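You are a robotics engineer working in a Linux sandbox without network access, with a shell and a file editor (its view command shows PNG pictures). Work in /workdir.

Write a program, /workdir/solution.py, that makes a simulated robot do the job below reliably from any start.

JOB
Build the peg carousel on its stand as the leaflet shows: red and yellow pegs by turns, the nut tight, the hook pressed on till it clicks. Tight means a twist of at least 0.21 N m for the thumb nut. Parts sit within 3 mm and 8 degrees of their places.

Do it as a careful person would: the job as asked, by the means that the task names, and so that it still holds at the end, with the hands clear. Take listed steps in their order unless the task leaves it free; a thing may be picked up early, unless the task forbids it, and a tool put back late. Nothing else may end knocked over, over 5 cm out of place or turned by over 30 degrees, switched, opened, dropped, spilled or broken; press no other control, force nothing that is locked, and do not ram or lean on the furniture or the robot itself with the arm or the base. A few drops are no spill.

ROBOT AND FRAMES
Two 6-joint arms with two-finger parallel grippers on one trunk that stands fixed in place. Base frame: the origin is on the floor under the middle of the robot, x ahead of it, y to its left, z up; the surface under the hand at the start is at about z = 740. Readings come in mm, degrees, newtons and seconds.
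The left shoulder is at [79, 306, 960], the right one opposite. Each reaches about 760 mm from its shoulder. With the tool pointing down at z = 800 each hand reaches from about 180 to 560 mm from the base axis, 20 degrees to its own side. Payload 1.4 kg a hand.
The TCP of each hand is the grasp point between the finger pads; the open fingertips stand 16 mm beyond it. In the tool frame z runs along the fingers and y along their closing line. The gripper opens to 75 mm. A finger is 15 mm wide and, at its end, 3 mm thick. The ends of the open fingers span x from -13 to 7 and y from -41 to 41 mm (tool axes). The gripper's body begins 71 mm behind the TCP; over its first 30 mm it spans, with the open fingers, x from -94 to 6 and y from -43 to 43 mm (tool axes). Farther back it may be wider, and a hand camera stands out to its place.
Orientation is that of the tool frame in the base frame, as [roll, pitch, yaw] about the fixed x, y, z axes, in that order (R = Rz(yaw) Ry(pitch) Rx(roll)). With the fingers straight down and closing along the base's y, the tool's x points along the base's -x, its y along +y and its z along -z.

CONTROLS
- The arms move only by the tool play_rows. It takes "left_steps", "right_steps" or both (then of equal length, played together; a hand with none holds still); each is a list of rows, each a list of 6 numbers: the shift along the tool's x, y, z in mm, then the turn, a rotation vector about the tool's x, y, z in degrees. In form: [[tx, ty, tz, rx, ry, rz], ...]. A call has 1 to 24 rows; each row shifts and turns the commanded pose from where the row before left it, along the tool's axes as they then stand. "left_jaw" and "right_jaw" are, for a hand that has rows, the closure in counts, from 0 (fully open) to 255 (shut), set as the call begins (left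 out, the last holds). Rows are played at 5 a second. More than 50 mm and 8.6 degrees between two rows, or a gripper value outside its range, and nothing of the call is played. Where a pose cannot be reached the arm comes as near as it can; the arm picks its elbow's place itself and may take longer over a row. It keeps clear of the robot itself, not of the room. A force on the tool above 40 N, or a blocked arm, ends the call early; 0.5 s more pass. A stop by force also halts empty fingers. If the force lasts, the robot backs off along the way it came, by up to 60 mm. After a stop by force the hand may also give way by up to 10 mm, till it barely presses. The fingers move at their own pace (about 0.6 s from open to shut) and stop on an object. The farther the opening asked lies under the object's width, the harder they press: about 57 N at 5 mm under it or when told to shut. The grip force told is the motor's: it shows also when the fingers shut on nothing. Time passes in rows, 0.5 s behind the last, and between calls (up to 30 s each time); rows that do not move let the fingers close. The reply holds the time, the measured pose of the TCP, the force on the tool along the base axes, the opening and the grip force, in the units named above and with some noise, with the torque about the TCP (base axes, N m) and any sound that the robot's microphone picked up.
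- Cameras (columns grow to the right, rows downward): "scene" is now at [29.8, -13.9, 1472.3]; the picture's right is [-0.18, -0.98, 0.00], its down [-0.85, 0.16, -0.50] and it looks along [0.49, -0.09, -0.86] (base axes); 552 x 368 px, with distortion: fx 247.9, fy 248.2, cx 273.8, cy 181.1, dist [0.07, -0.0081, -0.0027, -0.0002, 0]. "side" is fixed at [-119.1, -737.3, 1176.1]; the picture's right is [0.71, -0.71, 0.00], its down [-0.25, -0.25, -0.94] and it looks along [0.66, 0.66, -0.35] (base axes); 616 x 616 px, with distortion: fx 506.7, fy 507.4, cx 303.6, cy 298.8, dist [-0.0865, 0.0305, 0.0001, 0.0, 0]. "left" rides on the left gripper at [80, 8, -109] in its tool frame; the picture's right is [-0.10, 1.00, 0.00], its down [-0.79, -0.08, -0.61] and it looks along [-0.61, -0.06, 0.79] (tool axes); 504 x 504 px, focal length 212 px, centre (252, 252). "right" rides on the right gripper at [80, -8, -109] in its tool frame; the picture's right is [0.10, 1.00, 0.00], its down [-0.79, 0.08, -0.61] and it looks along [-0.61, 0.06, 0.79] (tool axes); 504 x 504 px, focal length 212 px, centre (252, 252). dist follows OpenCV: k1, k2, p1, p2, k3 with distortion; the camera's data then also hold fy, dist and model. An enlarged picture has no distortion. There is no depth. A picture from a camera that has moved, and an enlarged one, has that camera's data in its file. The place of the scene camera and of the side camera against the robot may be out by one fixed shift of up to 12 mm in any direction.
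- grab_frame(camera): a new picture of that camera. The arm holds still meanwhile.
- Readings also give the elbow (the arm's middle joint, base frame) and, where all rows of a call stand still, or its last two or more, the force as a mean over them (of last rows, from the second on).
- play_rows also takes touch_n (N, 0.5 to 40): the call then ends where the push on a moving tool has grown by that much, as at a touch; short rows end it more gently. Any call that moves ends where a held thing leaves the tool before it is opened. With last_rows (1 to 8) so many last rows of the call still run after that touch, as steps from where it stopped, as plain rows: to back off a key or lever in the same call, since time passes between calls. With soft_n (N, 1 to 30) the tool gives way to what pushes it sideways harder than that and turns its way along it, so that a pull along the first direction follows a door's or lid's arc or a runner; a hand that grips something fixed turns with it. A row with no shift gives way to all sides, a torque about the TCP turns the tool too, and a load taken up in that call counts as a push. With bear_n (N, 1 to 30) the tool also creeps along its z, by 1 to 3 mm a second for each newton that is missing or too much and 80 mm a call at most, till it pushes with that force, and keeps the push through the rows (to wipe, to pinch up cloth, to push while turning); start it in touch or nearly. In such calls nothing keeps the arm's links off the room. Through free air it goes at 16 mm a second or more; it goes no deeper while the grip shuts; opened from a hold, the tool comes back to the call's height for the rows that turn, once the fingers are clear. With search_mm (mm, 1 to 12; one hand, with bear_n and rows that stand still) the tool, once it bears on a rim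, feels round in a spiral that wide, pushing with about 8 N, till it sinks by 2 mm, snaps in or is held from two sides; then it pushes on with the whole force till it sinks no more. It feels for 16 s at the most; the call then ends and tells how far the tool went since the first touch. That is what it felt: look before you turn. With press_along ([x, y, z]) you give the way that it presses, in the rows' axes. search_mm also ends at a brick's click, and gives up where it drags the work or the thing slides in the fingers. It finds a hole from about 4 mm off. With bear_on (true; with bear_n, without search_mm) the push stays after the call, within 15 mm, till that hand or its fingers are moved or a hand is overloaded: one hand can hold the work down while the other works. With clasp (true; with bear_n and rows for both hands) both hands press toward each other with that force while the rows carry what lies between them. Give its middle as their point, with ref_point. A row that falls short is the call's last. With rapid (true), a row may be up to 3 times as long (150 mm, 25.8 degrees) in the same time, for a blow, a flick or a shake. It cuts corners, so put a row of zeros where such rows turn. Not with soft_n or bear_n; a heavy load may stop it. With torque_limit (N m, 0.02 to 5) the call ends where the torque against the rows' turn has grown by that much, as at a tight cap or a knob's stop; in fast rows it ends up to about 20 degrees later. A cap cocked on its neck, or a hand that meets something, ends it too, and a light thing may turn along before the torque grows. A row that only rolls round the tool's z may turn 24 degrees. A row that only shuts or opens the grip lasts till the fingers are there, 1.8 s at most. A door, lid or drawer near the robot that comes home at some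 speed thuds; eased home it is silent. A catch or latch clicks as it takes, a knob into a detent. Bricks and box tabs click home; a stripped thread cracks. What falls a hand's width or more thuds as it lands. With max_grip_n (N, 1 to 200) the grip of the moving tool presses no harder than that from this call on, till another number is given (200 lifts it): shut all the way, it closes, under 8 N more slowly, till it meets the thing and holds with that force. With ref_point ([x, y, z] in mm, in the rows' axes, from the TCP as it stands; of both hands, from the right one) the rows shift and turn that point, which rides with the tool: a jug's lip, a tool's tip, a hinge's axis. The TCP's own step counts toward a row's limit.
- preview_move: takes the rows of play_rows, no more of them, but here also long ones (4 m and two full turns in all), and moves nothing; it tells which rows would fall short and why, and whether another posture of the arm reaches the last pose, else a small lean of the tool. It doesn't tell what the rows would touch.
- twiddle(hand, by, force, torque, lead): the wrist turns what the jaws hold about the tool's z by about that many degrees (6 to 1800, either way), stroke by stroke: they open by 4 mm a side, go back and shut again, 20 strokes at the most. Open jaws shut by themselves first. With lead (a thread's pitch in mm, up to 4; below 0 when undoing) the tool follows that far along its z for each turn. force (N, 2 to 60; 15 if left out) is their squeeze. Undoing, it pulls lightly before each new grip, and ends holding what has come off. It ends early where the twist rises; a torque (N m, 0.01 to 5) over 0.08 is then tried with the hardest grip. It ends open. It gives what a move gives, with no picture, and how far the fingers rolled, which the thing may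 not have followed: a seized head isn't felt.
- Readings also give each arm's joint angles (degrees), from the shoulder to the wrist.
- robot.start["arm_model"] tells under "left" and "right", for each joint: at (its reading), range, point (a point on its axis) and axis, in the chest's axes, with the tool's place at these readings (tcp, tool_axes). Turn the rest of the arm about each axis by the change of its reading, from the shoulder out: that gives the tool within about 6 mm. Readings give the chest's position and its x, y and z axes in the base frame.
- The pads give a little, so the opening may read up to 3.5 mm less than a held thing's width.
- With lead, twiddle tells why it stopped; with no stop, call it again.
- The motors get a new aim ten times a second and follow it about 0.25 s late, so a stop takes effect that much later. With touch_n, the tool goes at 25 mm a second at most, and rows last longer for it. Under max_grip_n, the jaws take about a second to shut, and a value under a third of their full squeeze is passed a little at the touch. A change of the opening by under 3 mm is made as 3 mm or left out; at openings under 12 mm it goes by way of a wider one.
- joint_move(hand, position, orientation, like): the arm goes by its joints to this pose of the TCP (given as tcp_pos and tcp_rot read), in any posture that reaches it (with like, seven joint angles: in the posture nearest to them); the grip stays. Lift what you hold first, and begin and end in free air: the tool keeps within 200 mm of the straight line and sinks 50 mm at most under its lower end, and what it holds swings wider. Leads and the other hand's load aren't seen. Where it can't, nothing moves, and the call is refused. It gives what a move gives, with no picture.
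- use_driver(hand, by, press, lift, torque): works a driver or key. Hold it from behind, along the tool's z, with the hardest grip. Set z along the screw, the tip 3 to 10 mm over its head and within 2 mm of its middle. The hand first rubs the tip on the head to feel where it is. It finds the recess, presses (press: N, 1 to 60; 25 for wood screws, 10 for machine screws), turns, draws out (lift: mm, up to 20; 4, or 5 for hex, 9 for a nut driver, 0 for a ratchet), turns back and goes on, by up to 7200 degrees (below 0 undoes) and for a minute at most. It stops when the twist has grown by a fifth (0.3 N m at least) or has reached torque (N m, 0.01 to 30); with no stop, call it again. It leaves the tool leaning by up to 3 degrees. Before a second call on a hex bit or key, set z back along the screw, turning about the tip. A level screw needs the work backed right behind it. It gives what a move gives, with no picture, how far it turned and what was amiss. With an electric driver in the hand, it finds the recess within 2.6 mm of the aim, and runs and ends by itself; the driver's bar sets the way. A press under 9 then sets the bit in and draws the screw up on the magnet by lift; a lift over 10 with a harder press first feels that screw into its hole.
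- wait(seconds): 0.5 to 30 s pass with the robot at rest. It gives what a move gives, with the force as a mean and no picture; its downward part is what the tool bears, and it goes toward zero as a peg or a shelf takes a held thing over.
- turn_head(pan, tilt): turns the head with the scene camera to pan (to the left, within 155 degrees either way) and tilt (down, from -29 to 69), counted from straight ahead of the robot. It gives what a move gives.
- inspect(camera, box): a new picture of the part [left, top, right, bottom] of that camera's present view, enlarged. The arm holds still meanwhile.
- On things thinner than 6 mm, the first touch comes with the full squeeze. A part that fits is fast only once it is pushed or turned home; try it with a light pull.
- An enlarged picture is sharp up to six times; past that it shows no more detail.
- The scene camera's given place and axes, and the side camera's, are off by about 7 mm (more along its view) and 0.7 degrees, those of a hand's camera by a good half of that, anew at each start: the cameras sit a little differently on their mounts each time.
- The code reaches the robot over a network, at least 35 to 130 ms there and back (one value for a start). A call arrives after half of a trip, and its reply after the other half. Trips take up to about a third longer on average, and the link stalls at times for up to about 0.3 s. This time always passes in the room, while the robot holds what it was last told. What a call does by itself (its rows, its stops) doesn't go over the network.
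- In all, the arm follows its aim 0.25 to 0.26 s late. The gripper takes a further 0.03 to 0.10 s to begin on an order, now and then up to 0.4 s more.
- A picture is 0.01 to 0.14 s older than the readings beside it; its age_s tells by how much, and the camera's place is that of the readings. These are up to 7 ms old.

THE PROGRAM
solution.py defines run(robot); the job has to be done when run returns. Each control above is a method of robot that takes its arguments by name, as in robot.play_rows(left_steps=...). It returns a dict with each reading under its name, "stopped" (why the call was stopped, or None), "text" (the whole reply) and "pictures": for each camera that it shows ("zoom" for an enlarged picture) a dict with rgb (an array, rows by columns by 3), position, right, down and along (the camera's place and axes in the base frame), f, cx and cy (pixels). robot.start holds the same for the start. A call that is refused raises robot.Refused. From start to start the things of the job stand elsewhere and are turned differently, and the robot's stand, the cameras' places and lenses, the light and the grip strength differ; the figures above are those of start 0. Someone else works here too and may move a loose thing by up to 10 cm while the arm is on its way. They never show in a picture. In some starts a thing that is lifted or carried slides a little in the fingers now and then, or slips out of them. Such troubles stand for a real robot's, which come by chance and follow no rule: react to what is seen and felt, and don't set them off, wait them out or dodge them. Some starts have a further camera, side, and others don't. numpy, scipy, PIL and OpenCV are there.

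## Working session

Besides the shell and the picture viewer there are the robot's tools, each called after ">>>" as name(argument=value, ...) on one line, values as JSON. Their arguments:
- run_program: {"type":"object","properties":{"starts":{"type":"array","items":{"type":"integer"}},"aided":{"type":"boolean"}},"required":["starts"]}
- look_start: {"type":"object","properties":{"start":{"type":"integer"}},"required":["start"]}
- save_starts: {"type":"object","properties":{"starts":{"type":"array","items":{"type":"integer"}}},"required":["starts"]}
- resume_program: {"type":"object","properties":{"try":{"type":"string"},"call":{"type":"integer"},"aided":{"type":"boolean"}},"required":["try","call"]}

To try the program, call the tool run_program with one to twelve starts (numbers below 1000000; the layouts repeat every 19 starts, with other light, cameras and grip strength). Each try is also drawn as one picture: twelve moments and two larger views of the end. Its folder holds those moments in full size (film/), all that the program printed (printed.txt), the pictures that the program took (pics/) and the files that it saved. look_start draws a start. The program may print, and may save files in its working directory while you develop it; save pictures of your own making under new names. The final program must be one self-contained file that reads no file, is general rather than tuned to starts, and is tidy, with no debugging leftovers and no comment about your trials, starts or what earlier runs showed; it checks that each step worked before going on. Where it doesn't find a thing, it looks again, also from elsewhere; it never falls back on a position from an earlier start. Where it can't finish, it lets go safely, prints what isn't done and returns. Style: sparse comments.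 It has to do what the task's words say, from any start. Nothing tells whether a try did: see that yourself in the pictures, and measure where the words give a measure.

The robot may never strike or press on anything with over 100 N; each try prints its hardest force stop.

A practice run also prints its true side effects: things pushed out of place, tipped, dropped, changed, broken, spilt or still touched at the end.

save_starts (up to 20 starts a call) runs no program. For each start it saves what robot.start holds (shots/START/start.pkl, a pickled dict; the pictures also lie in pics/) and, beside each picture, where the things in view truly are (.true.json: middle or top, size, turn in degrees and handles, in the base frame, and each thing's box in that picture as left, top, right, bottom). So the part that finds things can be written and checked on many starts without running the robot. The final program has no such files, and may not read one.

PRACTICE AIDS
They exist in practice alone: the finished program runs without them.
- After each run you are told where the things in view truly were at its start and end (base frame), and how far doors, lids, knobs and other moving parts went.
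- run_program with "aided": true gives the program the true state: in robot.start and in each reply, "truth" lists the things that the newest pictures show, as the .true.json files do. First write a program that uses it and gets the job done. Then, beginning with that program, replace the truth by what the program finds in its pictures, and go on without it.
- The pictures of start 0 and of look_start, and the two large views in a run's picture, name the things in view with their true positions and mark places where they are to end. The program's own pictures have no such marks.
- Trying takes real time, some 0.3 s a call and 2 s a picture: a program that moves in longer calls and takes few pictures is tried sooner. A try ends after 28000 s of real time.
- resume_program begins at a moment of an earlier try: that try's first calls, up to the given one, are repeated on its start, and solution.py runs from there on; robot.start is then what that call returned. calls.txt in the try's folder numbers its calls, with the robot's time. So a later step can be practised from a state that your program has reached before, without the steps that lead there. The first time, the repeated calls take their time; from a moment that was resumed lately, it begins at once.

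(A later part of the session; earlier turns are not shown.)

View /workdir/pics/m.png

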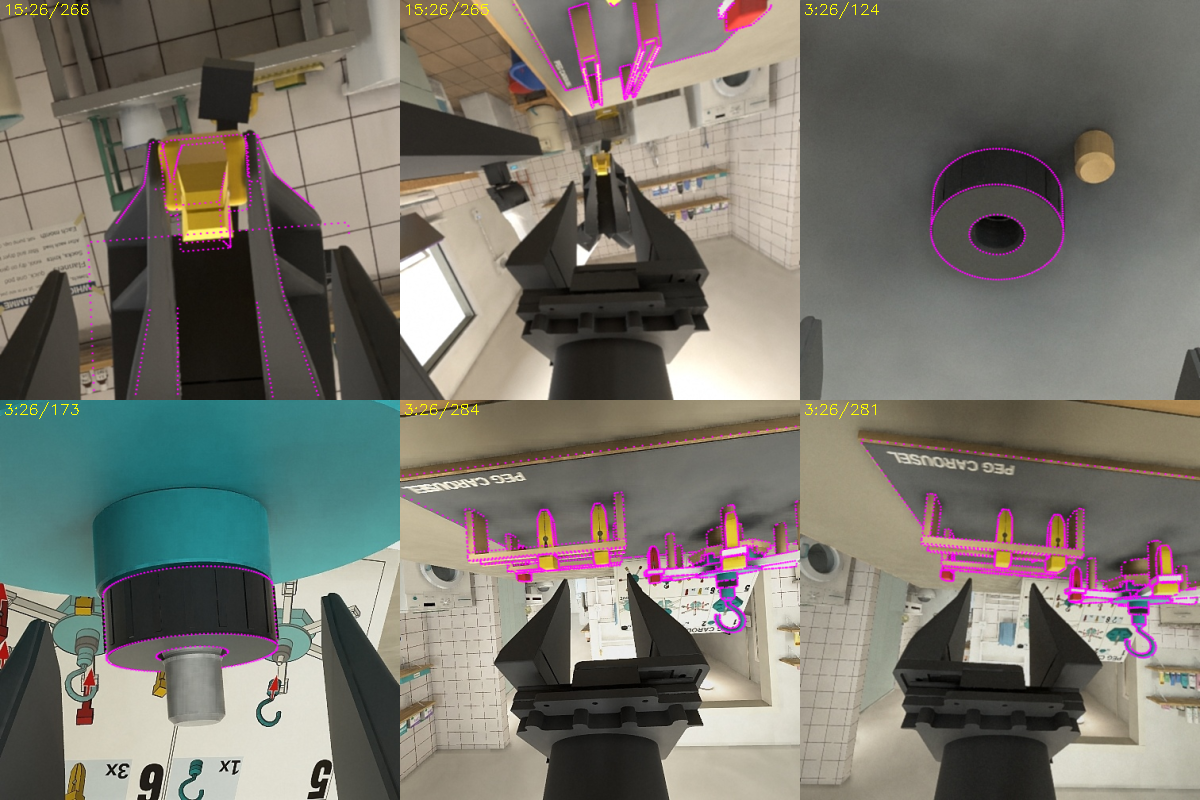

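```bash
cd /workdir; wc -l src/*.py; wc -c src/*.py; ls dev; cat dev/mk.sh; cat dev/full.py
```

```text
   170 src/a_math.py
   125 src/b_solid.py
    89 src/c_model.py
   284 src/d_vision.py
   199 src/e_arm.py
   291 src/f_find.py
   138 src/g_room.py
   129 src/h_plan.py
   385 src/h_route.py
   372 src/i_see.py
   204 src/j_skill.py
   200 src/k_fasten.py
   166 src/l_job.py
    11 src/m_run.py
  2763 total
  5673 src/a_math.py
  6168 src/b_solid.py
  4362 src/c_model.py
 13826 src/d_vision.py
  9827 src/e_arm.py
 14453 src/f_find.py
  6455 src/g_room.py
  6770 src/h_plan.py
 22015 src/h_route.py
 20244 src/i_see.py
 11194 src/j_skill.py
 11325 src/k_fasten.py
  7706 src/l_job.py
   317 src/m_run.py
140335 total
b_solid_old.py
bp.py
c.py
c2.py
e1.py
e2.py
e_ik.py
exp1.py
exp10.py
exp11.py
exp12.py
exp2.py
exp3.py
exp4.py
exp5.py
exp6.py
exp7.py
exp8.py
exp9.py
f1.py
f2.py
full.py
g1.pkl
g1.py
g2.py
g3.pkl
g3.py
g4.py
g5.py
g6.py
geo.py
k0.py
lib.py
loc_006_start0.pkl
loc_006_start1.pkl
loc_006_start4.pkl
mk.sh
mont.py
p1.py
p2.py
p3.py
p4.py
p5.py
p6.py
plot.py
rt.py
s1.py
s2.py
s3.py
s4.py
s5.py
src_022
src_024
src_v1
sub.py
t1.py
t2.py
t3.py
t4.py
t5.py
t6.py
v.py
v2.py
worlds.pkl
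x_search.py
x_sync.py
xp.py
#!/bin/bash
# [LIMIT=s] mk.sh exp.py [state.pkl]: build solution.py from src + experiment
cd /workdir; cat src/[a-l]_*.py dev/xp.py $1 | sed "s/@LIMIT@/${LIMIT:-6000}/" > solution.py
if [ -n "$2" ]; then python3 -c "
import base64,sys
print('STATE = pickle.loads(__import__(\"base64\").b64decode(%r))' % base64.b64encode(open('$2','rb').read()))" >> solution.py; fi
python3 -m py_compile solution.py


def run(robot):
    global LIMIT
    LIMIT = @LIMIT@
    try:
        if 'STATE' in globals():
            w = load_state(Builder, robot, STATE)
        else:
            w = _LOG['w'] = Builder(robot)
            w.begin()
        w.build()
    except Exception:
        note(traceback.format_exc())
    note('UNDONE', w.undone())
    print('UNDONE', w.undone())
```

```bash
cd /workdir; cat src/a_math.py src/d_vision.py
```

```text
import contextlib
import copy
import itertools
import time  #DBG

import cv2
import numpy as np
from scipy.linalg import block_diag
from scipy.optimize import least_squares
from scipy.spatial import ConvexHull
from scipy.spatial.transform import Rotation

HANDS = ('left', 'right')
OTHER = {'left': 'right', 'right': 'left'}
EX, EY, EZ = np.eye(3)


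class Trouble(Exception):
    """A step didn't work out."""


# ---------------------------------------------------------------- rigid motions

def rot(axis, deg):
    """Rotation matrix (or a stack of them) about a unit axis."""
    a = np.radians(deg)[..., None, None]
    S = np.cross(np.eye(3), axis)
    return np.eye(3) + np.sin(a) * S + (1 - np.cos(a)) * (S @ S)


def pose(R=None, p=(0, 0, 0)):
    R = np.eye(3) if R is None else np.asarray(R)
    p = np.asarray(p, float)
    T = np.zeros(np.broadcast_shapes(R.shape[:-2], p.shape[:-1]) + (4, 4))
    T[..., :3, :3], T[..., :3, 3], T[..., 3, 3] = R, p, 1
    return T


def inv(T):
    R = np.swapaxes(T[..., :3, :3], -1, -2)
    return pose(R, -(R @ T[..., :3, 3:])[..., 0])


def apply(T, P):
    P = np.asarray(P, float)
    if P.ndim == 1:
        return T[..., :3, :3] @ P + T[..., :3, 3]
    return P @ np.swapaxes(T[..., :3, :3], -1, -2) + T[..., None, :3, 3]


def shifted(T, d):
    T = T.copy()
    T[..., :3, 3] += d
    return T


def turned(T, R, about):
    """T turned by R about a point, both given in the outer frame."""
    about = np.asarray(about, float)
    return pose(R, about - R @ about) @ T


def from_vec(v):
    v = np.asarray(v, float)
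    return pose(Rotation.from_rotvec(np.radians(v[..., 3:])).as_matrix(), v[..., :3])


def to_vec(T):
    return np.concatenate([T[..., :3, 3], np.degrees(Rotation.from_matrix(T[..., :3, :3]).as_rotvec())], -1)


def gap(A, B):
    """Distance (mm) and angle (degrees) between two poses."""
    v = to_vec(inv(A) @ B)
    return np.linalg.norm(v[:3]), np.linalg.norm(v[3:])


def blend(A, B, s):
    v = to_vec(inv(A) @ B)
    return A @ from_vec(np.multiply.outer(s, v))


def unit(v):
    v = np.asarray(v, float)
    return v / np.maximum(np.linalg.norm(v, axis=-1, keepdims=True), 1e-12)


def angle(a, b):
    return np.degrees(np.arccos(np.clip(np.sum(unit(a) * unit(b), -1), -1, 1)))


def swing(a, b):
    """The smallest rotation that takes direction a to direction b."""
    axis = np.cross(a, b)
    if np.linalg.norm(axis) < 1e-9:
        axis = np.cross(a, EX if abs(a[0]) < 0.9 else EY)
    return rot(unit(axis), angle(a, b))


def wrap(deg):
    return (np.asarray(deg) + 180) % 360 - 180


# ---------------------------------------------------------------- arm kinematics
# Joints: base turn, shoulder, elbow, wrist pitch, wrist swing (0 = straight), roll.

SHOULDER_OUT, UPPER_ARM, FOREARM, FOREARM_BEND, WRIST = 20.0, 264.0, 252.24, 13.76, 74.0
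TOOL_OFFSET = np.array([44.0, 0.0, 166.3])
ARM_BASE = {'left': np.array([60.0, 300.0, 960.0]), 'right': np.array([60.0, -300.0, 960.0])}
LOW, HIGH = np.array([-120, -60, 26.0, -87, -87, -117]), np.array([120, 115, 160.0, 87, 87, 117])


def arm_chain(hand, q):
    """Tool pose and the points shoulder, elbow, wrist pitch, wrist centre."""
    q = np.asarray(q, float)
    R1 = rot(EZ, q[..., 0])
    shoulder = ARM_BASE[hand] + R1 @ (SHOULDER_OUT * EX)
    elbow = shoulder + R1 @ rot(EY, q[..., 1]) @ (UPPER_ARM * EZ)
    pitch = elbow + R1 @ rot(EY, q[..., 1] + q[..., 2] - FOREARM_BEND) @ (FOREARM * EZ)
    R4 = R1 @ rot(EY, q[..., 1] + q[..., 2] + q[..., 3])
    wrist = pitch + R4 @ (WRIST * EZ)
    R = R4 @ rot(EX, q[..., 4]) @ rot(EZ, q[..., 5])
    return pose(R, wrist + R @ TOOL_OFFSET), np.stack([shoulder, elbow, pitch, wrist], -2)


def link_points(hand, q):
    """Points along the forearm and in the wrist's motors."""
    T, joints = arm_chain(hand, q * np.array([1, 1, 1, 1, 1, 0]))
    elbow, pitch, wrist = np.moveaxis(joints[..., 1:, :], -2, 0)
    return np.stack([elbow, (elbow + pitch) / 2, pitch, wrist, wrist - 60 * T[..., :3, 0]], -2)


def fk(hand, q):
    return arm_chain(hand, q)[0]


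def ik(hand, T, zero=0.0):
    """Joint readings (elbow up) and the margin in degrees to the nearest limit; below 0 is out of reach."""
    R = T[..., :3, :3]
    w = T[..., :3, 3] - R @ TOOL_OFFSET - ARM_BASE[hand]
    q0 = np.degrees(np.arctan2(w[..., 1], w[..., 0]))
    M = rot(EZ, -q0) @ R
    q4 = np.degrees(np.arcsin(np.clip(-M[..., 1, 2], -1, 1)))
    q5 = np.degrees(np.arctan2(M[..., 1, 0], M[..., 1, 1]))
    total = np.arctan2(M[..., 0, 2], M[..., 2, 2])
    r = np.hypot(w[..., 0], w[..., 1]) - SHOULDER_OUT - WRIST * np.sin(total)
    z = w[..., 2] - WRIST * np.cos(total)
    d = np.hypot(r, z)
    bend = np.arccos(np.clip((d * d - UPPER_ARM ** 2 - FOREARM ** 2) / (2 * UPPER_ARM * FOREARM), -1, 1))
    q1 = np.degrees(np.arctan2(r, z) - np.arctan2(FOREARM * np.sin(bend), UPPER_ARM + FOREARM * np.cos(bend)))
    q2 = np.degrees(bend) + FOREARM_BEND
    q = np.stack([q0, q1, q2, wrap(np.degrees(total) - q1 - q2), q4, q5], -1) - zero
    margin = np.minimum(q - LOW, HIGH - q).min(-1)
    return q, np.where(d > UPPER_ARM + FOREARM, margin + UPPER_ARM + FOREARM - d, margin)


def read_pose(reply, hand):
    return pose(Rotation.from_euler('xyz', reply[hand + '_tcp_rot'], degrees=True).as_matrix(),
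                reply[hand + '_tcp_pos'])


def read_joints(reply, hand):
    a = np.array(reply[hand + '_joint angles'], float)
    s = -1 if hand == 'left' else 1
    return np.array([s * a[0], a[1], a[3], a[4], s * (a[5] - 90), s * a[6]])


def joints_told(hand, q):
    s = -1 if hand == 'left' else 1
    return [float(v) for v in (s * q[0], q[1], 0, q[2], q[3], 90 + s * q[4], s * q[5])]


# ---------------------------------------------------------------- pictures and edge fitting

def ramp(x, zero, one):
    return np.clip((x - zero) / (one - zero), 0, 1)


def camera_pose(picture):
    u, _, vt = np.linalg.svd(np.c_[picture['right'], picture['down'], picture['along']])
    return pose(u @ vt, picture['position'])


class View:
    """A picture without distortion, with its camera's pose T in the kit frame.

    blind are the bodies that ride with the camera, in its frame, and others those of the other hand."""

    def __init__(self, picture, T, gains=(1, 1, 1), blind=(), others=()):
        self.rgb, self.f, self.T, self.blind, self.others = picture['rgb'], picture['f'], T, list(blind), list(others)
        self.c = np.array([picture['cx'], picture['cy']]) - 0.5
        self.h, self.w = self.rgb.shape[:2]
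        self.image = cv2.GaussianBlur(self.rgb.astype(np.float32), (0, 0), 0.7)
        self.balance(gains)

    def balance(self, gains):
        self.gains, self.maps = np.asarray(gains, np.float32), {}

    def project(self, C):
        return self.f * C[..., :2] / np.maximum(C[..., 2:], 1.0) + self.c

    def pixel(self, P):
        return self.project(apply(inv(self.T), P))

    def inside(self, uv, margin=3):
        return (uv > margin).all(-1) & (uv[..., 0] < self.w - 1 - margin) & (uv[..., 1] < self.h - 1 - margin)

    def ray(self, uv):
        d = (np.asarray(uv, float) - self.c) / self.f
        return np.concatenate([d, np.ones(d.shape[:-1] + (1,))], -1) @ self.T[:3, :3].T

    def on_plane(self, uv, z):
        d = self.ray(uv)
        return self.T[:3, 3] + d * ((z - self.T[2, 3]) / np.minimum(d[..., 2:], -1e-3))

    def mat_colours(self):
        """The colours at a grid of places on the mat that no hand hides."""
        P = np.array([[x, y, 0] for x in np.linspace(*MAT_X, 42)[2:-2] for y in np.linspace(*MAT_Y, 90)[2:-2]])
        C = apply(inv(self.T), P)
        C = C[(C[:, 2] > 30) & self.inside(self.project(C))]
        C = C[~self.blocked(C)]
        u, v = np.round(self.project(C)).astype(int).T
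        colours = self.image[v, u]
        return colours[np.ptp(colours * self.gains, axis=1) < 0.27 * colours.max(1)]

    def blocked(self, C):
        """Which points (camera frame) the things that ride with the camera hide."""
        hidden = np.zeros(len(C), bool)
        for shape, M in self.blind:
            Mi = inv(M)
            hidden |= shape.hides(apply(Mi, C), Mi[:3, 3], 1.5)
        return hidden

    def share(self, colour):
        """How much each pixel looks like a material, from 0 to 1."""
        if 'hsv' not in self.maps:
            clipped = ramp(self.image.min(2, keepdims=True), 215, 250)
            hsv = cv2.cvtColor(self.image * (self.gains + (1 - self.gains) * clipped), cv2.COLOR_RGB2HSV)
            mat = self.mat_colours()
            level = np.percentile(mat.mean(1), 45) if len(mat) > 12 else 115.0
            self.maps['hsv'] = hsv[..., 0], hsv[..., 1], hsv[..., 2], level
        if colour not in self.maps:
            h, s, v, level = self.maps['hsv']
            neutral = ramp(s, 0.24, 0.14)
            self.maps[colour] = {
                TEAL: lambda: ramp(np.abs(h - 182), 38, 26) * ramp(s, 0.2, 0.42),
                RED: lambda: ramp(np.abs(wrap(h)), 17, 11) * ramp(s, 0.3, 0.5),
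                YELLOW: lambda: ramp(h, 38, 43) * ramp(h + 50 * s, 65, 72) * ramp(h, 80, 70) * ramp(s, 0.19, 0.26),
                WOOD: lambda: ramp(h, 14, 22) * ramp(h + 50 * s, 72, 65) * ramp(s + ramp(v, 190, 225) * 0.1, 0.2, 0.3),
                WHITE: lambda: ramp(s - ramp(v, 1.6 * level, 2 * level) * 0.03, 0.135, 0.085)
                * ramp(v, min(1.15 * level, 200), min(1.45 * level, 230)),
                BLACK: lambda: ramp(s, 0.45, 0.3) * (0.75 * ramp(v / level, 0.92, 0.68) + 0.25 * ramp(v / level, 0.5, 0.38)),
                DARK: lambda: ramp(s, 0.45, 0.3) * ramp(v, 1.1 * level, 0.8 * level),
                MAT: lambda: neutral * ramp(v, 1.5 * level, 1.25 * level),
                PLAIN: lambda: np.ones_like(v),
            }[colour]().astype(np.float32)
        return self.maps[colour]

    def shaded(self, colour):
        """This view with a material's test relaxed for faces that the light doesn't reach."""
        share, view = self.share(colour), copy.copy(self)
        _, s, v, _ = self.maps['hsv']
        shade = 0.5 * ramp(s, 0.3, 0.2) * ramp(v, 45, 70) if colour == WHITE else 0.8 * ramp(v, 55, 35)
        view.maps = {**self.maps, colour: np.maximum(share, shade).astype(np.float32)}
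        return view


def sample(image, uv):
    uv = uv.astype(np.float32)
    return cv2.remap(image, uv[..., 0], uv[..., 1], cv2.INTER_LINEAR, borderMode=cv2.BORDER_REPLICATE)


def visible_edges(view, shape, T, others=(), most=500):
    """Indices of the shape's edge points that the view should show, and which of them are on its outline."""
    M = inv(view.T) @ T
    eye = inv(M)[:3, 3]
    ray = unit(eye - shape.P)
    a, b = (ray * shape.n1).sum(1), (ray * shape.n2).sum(1)
    rim = (a * b < 0) | (shape.flat & (shape.colour == MAT))
    C = apply(M, shape.P)
    k = np.flatnonzero(((a * b < 0) | (shape.sharp & (a > 0.08) & (b > 0.08))) & (C[:, 2] > 25)
                       & view.inside(view.project(C)))
    seen = np.minimum(shape.spacing[k] * view.f / C[k, 2] * np.linalg.norm(np.cross(ray[k], shape.tangent[k]), axis=1), 6)
    k = k[np.diff(np.floor(np.cumsum(seen) / max(2.0, seen.sum() / (1.4 * most))), prepend=0) > 0]
    k = k[~shape.hides(shape.P[k], eye, -0.05)]
    k = k[~view.blocked(C[k])]
    for other, To in [*others, *view.others]:
        N = inv(To) @ T
        P, e = apply(N, shape.P[k]), apply(N, eye)
        if len(k) and near_segment(other.centre, P.mean(0), e) < other.radius + np.ptp(P, axis=0).max():
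            k = k[~other.hides(P, e)]
    return k, rim[k]


def near_segment(p, a, b):
    t = np.clip((p - a) @ (b - a) / max((b - a) @ (b - a), 1e-9), 0, 1)
    return np.linalg.norm(a + t * (b - a) - p)


class Matches:
    """For edge points of a shape, the likeliest picture edges across them."""

    def __init__(self, view, shape, T, seen, reach):
        k, self.rim = seen
        self.view, self.P, self.reach = view, shape.P[k], reach
        self.empty = len(k) < 4
        if self.empty:
            return
        M = inv(view.T) @ T
        self.uv = view.project(apply(M, self.P))
        t = unit(view.project(apply(M, self.P + 0.1 * shape.tangent[k])) - self.uv)
        n = np.c_[-t[:, 1], t[:, 0]]
        out = view.project(apply(M, self.P + 0.1 * shape.outward[k])) - self.uv
        self.n = n * np.where((out * n).sum(1) < 0, -1, 1)[:, None]
        step = max(0.5, reach / 16)
        pad = int(np.ceil(2.5 / step))
        s = np.arange(-round(reach / step) - pad, round(reach / step) + pad + 1) * step
        line = self.uv[:, None] + self.n[:, None] * s[:, None]
        profile = sum(sample(view.image, line + o * t[:, None]) for o in (-1.5, 0, 1.5)) / 3
        w = max(1, round(1 / step))
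        slope = np.linalg.norm(np.roll(profile, -w, 1) - np.roll(profile, w, 1), axis=2) / 2
        slope *= np.clip(125 / (profile.mean(2) + 10), 1, 2.2)
        like = np.ones_like(slope)
        for colour in np.unique(shape.colour[k]):
            rows = shape.colour[k] == colour
            like[rows] = sample(view.share(colour), line[rows])
        inner, outer = np.roll(like, pad, 1), np.roll(like, -pad, 1)
        fits = np.where(self.rim[:, None], (0.12 + 0.88 * inner) * (1 - 0.55 * outer), 0.7 * (0.1 + 0.9 * inner * outer))
        before, after = np.roll(slope, 1, 1), np.roll(slope, -1, 1)
        strength = fits * ramp(slope, 2.5, 12) * (0.6 + 0.4 * ramp(slope, 12, 45)) * ((slope >= before) & (slope > after))
        strength[:, :pad] = strength[:, -pad:] = 0
        place = s + step * np.clip(0.5 * (before - after) / np.minimum(before - 2 * slope + after, -1e-6), -1, 1)
        best = np.argsort(-strength * np.exp(-0.5 * (s / reach) ** 2), axis=1)[:, :3]
        self.offsets, self.strengths = np.take_along_axis(place, best, 1), np.take_along_axis(strength, best, 1)

    def residuals(self, M, scale):
        """Points in the camera frame, their pixel gradients, residuals and weights for the camera-from-shape pose M."""
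        C = apply(M, self.P)
        d = self.offsets - ((self.view.project(C) - self.uv) * self.n).sum(1)[:, None]
        w = self.strengths / (1 + (d / scale) ** 2) ** 2
        best = w.argmax(1)[:, None]
        g = self.view.f * self.n / C[:, 2:]
        g = np.c_[g, -(g * C[:, :2]).sum(1) / C[:, 2]]
        return C, g, np.take_along_axis(d, best, 1)[:, 0], np.take_along_axis(w, best, 1)[:, 0]

    def tally(self, M):
        """How many outline points there are, and how many outline and inner points have an edge close by."""
        if self.empty:
            return np.zeros(3)
        met = np.minimum(self.residuals(M, 1.5)[3] / 0.4, 1)
        return np.array([self.rim.sum(), met[self.rim].sum(), met[~self.rim].sum()])


def spread(shift, turn, axes=np.eye(3)):
    """Information matrix of independent errors in place (mm) and turn (degrees) along some axes."""
    R = np.kron(np.eye(2), axes[:3, :3])
    return R @ np.diag(1 / np.r_[np.broadcast_to(shift, 3), np.broadcast_to(turn, 3)].astype(float) ** 2) @ R.T


def doubt_of(shift, turn, axes=np.eye(3)):
    """The covariance of such errors."""
    return np.linalg.inv(spread(shift, turn, axes))


def nudged(T, x, pivot):
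    return shifted(turned(T, from_vec(x)[:3, :3], pivot), x[:3])


def offset_from(T, T0, point):
    """Shift of a point of T and turn, against T0, in the outer frame's axes."""
    return np.r_[apply(T, point) - apply(T0, point), to_vec(T @ inv(T0))[3:]]


def solve_pose(groups, T, point, priors, scales, edge_error):
    """Gauss-Newton on a pose T. groups(T) yields matches, their camera-from-shape pose, the camera's pose and a sign."""
    H = np.eye(6) * 1e-6
    for scale in scales:
        pivot = apply(T, point)
        H, b = np.eye(6) * 1e-6, np.zeros(6)
        for T0, info in priors:
            H, b = H + info, b - info @ offset_from(T, T0, point)
        for m, M, camera, sign in groups(T):
            if m.empty:
                continue
            C, g, d, w = m.residuals(M, scale)
            g = sign * g @ camera[:3, :3].T
            J = np.c_[g, np.radians(np.cross(apply(camera, C) - pivot, g))]
            w = w / (edge_error * max(scale, 0.8)) ** 2
            H, b = H + J.T @ (J * w[:, None]), b + J.T @ (w * d)
        T = nudged(T, np.linalg.solve(H, b), pivot)
    return T, H


def scales_for(reach):
    return np.maximum(np.array([0.8, 0.6, 0.4, 0.3, 0.25]) * reach, 0.7)


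def fit_body(views, shape, T, priors, reaches, others=()):
    """Fit a shape's pose to views.

    Returns the pose, its information matrix, and the support of outline and inner edges with the outline's length."""
    for reach in reaches:
        found = [Matches(v, shape, T, visible_edges(v, shape, T, others, 300), reach) for v in views]
        T, H = solve_pose(lambda X: [(m, inv(m.view.T) @ X, m.view.T, 1) for m in found],
                          T, shape.centre, priors, scales_for(reach), 3.0)
    tally = sum(m.tally(inv(m.view.T) @ T) for m in found)
    return T, H, np.r_[tally[1:] / max(tally[0], 12), tally[0]]


def fuse(views, shape, T, doubt, start, hiding, error):
    """Fit a pose to views in turn, each with a small error of its own. hiding(T) tells what may hide the shape.

    Returns the pose and, for each view, the pose as it shows there, its edge support and how well it is in sight."""
    fits = {}
    for view in views:
        centre = apply(T, shape.centre)
        ray = centre - view.T[:3, 3]
        axes, distance = swing(EZ, unit(ray)), np.linalg.norm(ray)
        total = doubt + doubt_of([error, error, 0.012 * distance], [0.8, 0.8, 0.3], axes)
        aside = np.sqrt(np.diag(axes.T @ total[:3, :3] @ axes)[:2].max())
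        aside += 0.6 * shape.radius * np.radians(np.sqrt(np.diag(total)[3:].max()))
        reaches = [r for r in (24, 14, 8) if r < 2.5 * aside * view.f / distance]
        X = start
        for some in filter(None, (reaches, [5, 3])):
            X, H, support = fit_body([view], shape, X, [(T, np.linalg.inv(total))], some, hiding(X))
        fits[view] = X, support[0], min(support[2] / 50, 1)
        if support[0] > 0.42 and support[2] > 15:
            gain = doubt @ np.linalg.inv(total)
            start = T = nudged(T, gain @ offset_from(X, T, shape.centre), centre)
            doubt = doubt - gain @ (total - np.linalg.inv(H)) @ gain.T
    return T, fits


def fit_camera(view, bodies, others, point, priors, reaches):
    """Fit a view's camera pose to bodies of known pose. Returns its information matrix and the edge support."""
    for reach in reaches:
        found = [(Matches(view, s, T, visible_edges(view, s, T, [b for b in bodies if b[0] is not s] + list(others),
                                                    700 if s is STAND else 250), reach), T) for s, T in bodies]
        view.T, H = solve_pose(lambda X: [(m, inv(X) @ T, X, -1) for m, T in found],
                               view.T, point, priors, scales_for(reach), 3.0)
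    tally = sum(m.tally(inv(view.T) @ T) for m, T in found)
    return H, tally[1] / max(tally[0], 1), tally[0]


def silhouette(view, shape, T, origin=(0, 0), size=None, scale=1.0):
    """The shape's mask in a window of the view."""
    mask = np.zeros(size or (view.h, view.w), np.uint8)
    M = inv(view.T) @ T
    for s in shape.solids:
        C = apply(M, s.points)
        if C[:, 2].min() > 5:
            uv = (view.project(C) + 0.5 - origin) * scale - 0.5
            cv2.fillConvexPoly(mask, cv2.convexHull(np.round(np.clip(uv, -4000, 4000) * 8).astype(np.int32)), 1, shift=3)
    return mask
```

```bash
cd /workdir; cat src/e_arm.py
```

```text
# ---------------------------------------------------------------- one arm: calibration and motion

DEAD_BAND = np.array([0.38, 0.85, 0.5, 0.45, 0.46, 0.42])
BACKLASH = np.array([0.16, 0.03, 0.03, 0.02, 0.04, 0.02])
STIFFNESS = np.array([1.4, 1.4, 1.4, 0.175, 0.175, 0.175])  # N m to a degree
AIM_SPARE = np.array([1.0, 1.0, 4.0, 0.6, 0.6, 0.6])
LEAST_STEP = np.array([0.02, 0.04, 0.04, 0.05, 0.05, 0.1])
LOCAL_ERROR = np.array([1.0, 1.0, 1.0, 0.3, 0.3, 0.3])


class Calibration:
    """A Kalman filter on the joints' zeros, a shift of the base and an error that is local to a posture."""

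    def __init__(self, hand):
        self.hand, self.last = hand, None
        self.x = np.zeros(15)
        self.P = np.diag(np.r_[1.0, 1.2, 1.2, 2.2, 2.0, 2.2, 12, 12, 9, LOCAL_ERROR] ** 2)
        # The readings are best in the middle of the work space, so the shift goes with the zeros.
        middle = np.array([0, 25, 85, 65, 0, 0.0])
        link = np.eye(15)
        link[6:9, :6] = -self.jacobian(middle, np.eye(4))[:3, :6]
        self.P = link @ self.P @ link.T

    def tool(self, q, kit, x=None):
        x = self.x if x is None else x
        T = fk(self.hand, q + x[:6])
        T = pose(from_vec(x[9:])[:3, :3] @ T[..., :3, :3], T[..., :3, 3] + x[6:9] + x[9:12])
        return inv(kit) @ T

    def joints(self, T, kit):
        T, x = kit @ T, self.x
        return ik(self.hand, pose(from_vec(x[9:])[:3, :3].T @ T[..., :3, :3], T[..., :3, 3] - x[6:9] - x[9:12]), x[:6])

    def jacobian(self, q, kit):
        T = self.tool(q, kit)
        return np.array([offset_from(self.tool(q, kit, self.x + d), T, np.zeros(3)) for d in np.eye(15) * 0.01]).T * 100

    def expect(self, q, kit, drift=0.2):
        """The covariance of the tool's pose at a posture."""
        if self.last is not None:
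            keep = np.r_[np.ones(9), np.full(6, np.exp(-np.abs(q - self.last) @ [8, 8, 6, 4, 3, 2] / 250))]
            self.x = self.x * keep
            self.P = self.P * np.outer(keep, keep) + np.diag((1 - keep ** 2) * np.r_[np.zeros(9), LOCAL_ERROR ** 2])
        self.P = self.P + np.diag(np.r_[np.zeros(9), drift * LOCAL_ERROR] ** 2)
        self.last = q
        J = self.jacobian(q, kit)
        return J @ self.P @ J.T

    def learn(self, q, kit, T, info):
        """Take in a tool pose that was fitted with the expected covariance as its prior."""
        J = self.jacobian(q, kit)
        S = J @ self.P @ J.T
        gain = self.P @ J.T @ np.linalg.inv(S)
        for _ in range(2):
            self.x = self.x + gain @ offset_from(T, self.tool(q, kit), np.zeros(3))
        self.P = self.P - gain @ (S - np.linalg.inv(info)) @ gain.T


class Arm:
    """Poses are true ones in the kit frame; q and aim are as the robot reads and commands them."""

    def __init__(self, rig, hand):
        self.rig, self.hand, self.cal, self.q = rig, hand, Calibration(hand), np.zeros(6)
        self.read(rig.reply)
        self.aim = read_pose(rig.reply, hand)
        picture = rig.reply['pictures'][hand]
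        self.mount = inv(self.aim) @ camera_pose(picture)
        self.lens = picture['f'], np.array([picture['cx'], picture['cy']]), len(picture['rgb'])
        self.lag = np.array([-DEAD_BAND, DEAD_BAND])
        self.held, self.grip, self.grade, self.gains = None, None, None, np.ones(3)

    def read(self, reply):
        motors = ik(self.hand, read_pose(reply, self.hand))[0]
        self.q = np.clip(self.q, motors - BACKLASH, motors + BACKLASH)
        self.moment = np.array(reply[self.hand + '_moment'])
        self.width, self.squeeze = reply[self.hand + '_width'], reply[self.hand + '_gripper_force']
        self.force = np.array(reply[self.hand + '_contact_force'])

    def tool(self, q=None):
        return self.cal.tool(self.q if q is None else q, self.rig.kit)

    def joints(self, T):
        return self.cal.joints(T, self.rig.kit)

    def load(self):
        """The pose of the held part."""
        return self.tool() @ inv(self.grip)

    def play(self, aims, **options):
        """Play joint aims as rows. Only a touch that was asked for may end them early."""
        rows = []
        for T in fk(self.hand, np.clip(aims, LOW - AIM_SPARE, HIGH + AIM_SPARE)):
            v = to_vec(inv(self.aim) @ T)
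            count = int(max(np.linalg.norm(v[:3]) / 48, np.linalg.norm(v[3:]) / 8.3)) + 1
            for X in blend(self.aim, T, np.arange(1, count + 1) / count):
                v = to_vec(inv(self.aim) @ X)
                rows.append([round(float(a), 1) for a in v[:3]] + [round(float(a), 2) for a in v[3:]])
                self.aim = self.aim @ from_vec(rows[-1])
        for first in range(0, len(rows), 24):
            reply = self.rig.call('play_rows', **{self.hand + '_steps': rows[first:first + 24]}, **options)
            if reply['stopped'] or 'out of reach' in reply['text']:
                self.relax()
                if 'touch_n' in options:
                    return
                raise Trouble(f"the {self.hand} hand stopped short: {reply['stopped'] or 'out of reach'}")

    def relax(self):
        """Command the arm to where it is, so that its aim is known again."""
        self.aim = fk(self.hand, np.clip(self.q, LOW, HIGH))
        note('relax', self.hand)  #DBG
        with contextlib.suppress(self.rig.robot.Refused):
            self.rig.call('joint_move', hand=self.hand, position=self.aim[:3, 3].tolist(), like=joints_told(self.hand, self.q),
                          orientation=Rotation.from_matrix(self.aim[:3, :3]).as_euler('xyz', degrees=True).tolist())

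    def rates(self, q, point):
        """How a point of the tool shifts and turns for a degree of each joint."""
        return np.array([offset_from(self.tool(q + d), self.tool(q), point) for d in np.eye(6) * 0.01]).T * 100

    def lead(self, q, point, force):
        """How far the joints' aims must lead for a point of the tool to push with a force."""
        return force @ np.degrees(self.rates(q, point)[:3]) / 1000 / STIFFNESS

    def outward(self, T):
        """The level way from the shoulder to a pose."""
        return unit((T[:3, 3] - apply(inv(self.rig.kit), ARM_BASE[self.hand])) * [1, 1, 0])

    def follow(self, path, trust=1.0, free=True, **options):
        """Go along joint positions, with each joint's aim ahead by its friction."""
        start, ahead = self.q, ik(self.hand, self.aim)[0] - self.q
        at, aims = start.copy(), []
        way = np.zeros(6)
        moving = np.abs(np.array(path) - start).max(0) > LEAST_STEP
        for q in path:
            step = moving & (np.abs(q - at) > LEAST_STEP)
            way, at = np.where(step, np.sign(q - at), way), np.where(step, q, at)
            lag = np.where(way > 0, self.lag[1], self.lag[0])
            taut = ahead / lag > 0.6
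            aims.append(np.where(way == 0, start + 0.6 * ahead,
                                 q + np.where(taut & (np.abs(q - start) < 0.5), ahead, trust * lag)))
        self.play(aims, **options)
        seen = ik(self.hand, self.aim)[0] - self.q
        if free and (np.abs(seen) > DEAD_BAND + 2.5).any():
            self.relax()
        elif free:
            for side, sign in enumerate((-1, 1)):
                moved = (way == sign) & ((self.q - start) * sign > 0.15)
                new = sign * np.clip(sign * seen, 0.4 * DEAD_BAND, 1.6 * DEAD_BAND)
                self.lag[side] += np.where(moved, 0.3 * (new - self.lag[side]), 0)

    def line(self, T, step=6.0, **options):
        """Go straight to a pose."""
        now = self.tool()
        far, turn = gap(now, T)
        count = int(max(far / step, turn / step * 2)) + 1
        self.follow(self.joints(blend(now, T, np.arange(1, count + 1) / count))[0], **options)

    def settle(self, T, point=(0, 0, 0), near=(0.5, 0.5, 0.7), lean=0.8, tries=10):
        """Bring a point of the tool to where it is at pose T. Returns the error left, in tolerances (outward, across, up)."""
        out = self.outward(T)
        scale = block_diag(np.array([out, np.cross(EZ, out), EZ]) / np.c_[list(near)], np.eye(3) / lean)
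        for n in range(tries + 1):
            error = scale @ offset_from(T, self.tool(), point)
            if np.abs(error).max() < 1 or n == tries:
                return np.abs(error).max()
            J = scale @ self.rates(self.q, point)
            turn = np.linalg.solve(J.T @ J + np.eye(6) * 0.5, J.T @ error)
            self.follow([self.q + turn * min(1, 3 / np.abs(turn).max())], trust=0.8)

    def jaw(self, opening, force=200):
        """Set the fingers. The aim goes slack first, so that friction keeps the arm where it is."""
        counts = int(np.clip(round(255 * (1 - opening / 75)), 0, 255))
        self.play([self.q + self.lag.mean(0)], max_grip_n=force, **{self.hand + '_jaw': counts})
        for _ in range(3):
            if abs(self.width - opening) > 3 and self.squeeze < min(0.5 * force, 4):
                self.rig.call('wait', seconds=0.5)


class Rig:
    """The robot, with its latest readings."""

    def __init__(self, robot):
        self.robot, self.reply, self.kit, self.clicks = robot, robot.start, np.eye(4), 0
        self.arms = {hand: Arm(self, hand) for hand in HANDS}

    def call(self, name, **arguments):
        self.reply = getattr(self.robot, name)(**arguments)
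        self.clicks += any(line.startswith('heard') and ('snap' in line or 'click' in line)
                           for line in self.reply['text'].splitlines())
        if 'left_tcp_pos' in self.reply:
            for arm in self.arms.values():
                arm.read(self.reply)
        return self.reply

    def picture(self, camera, box=None):
        if box is None:
            return self.call('grab_frame', camera=camera)['pictures'][camera]
        return self.call('inspect', camera=camera, box=[int(v) for v in box])['pictures']['zoom']
```

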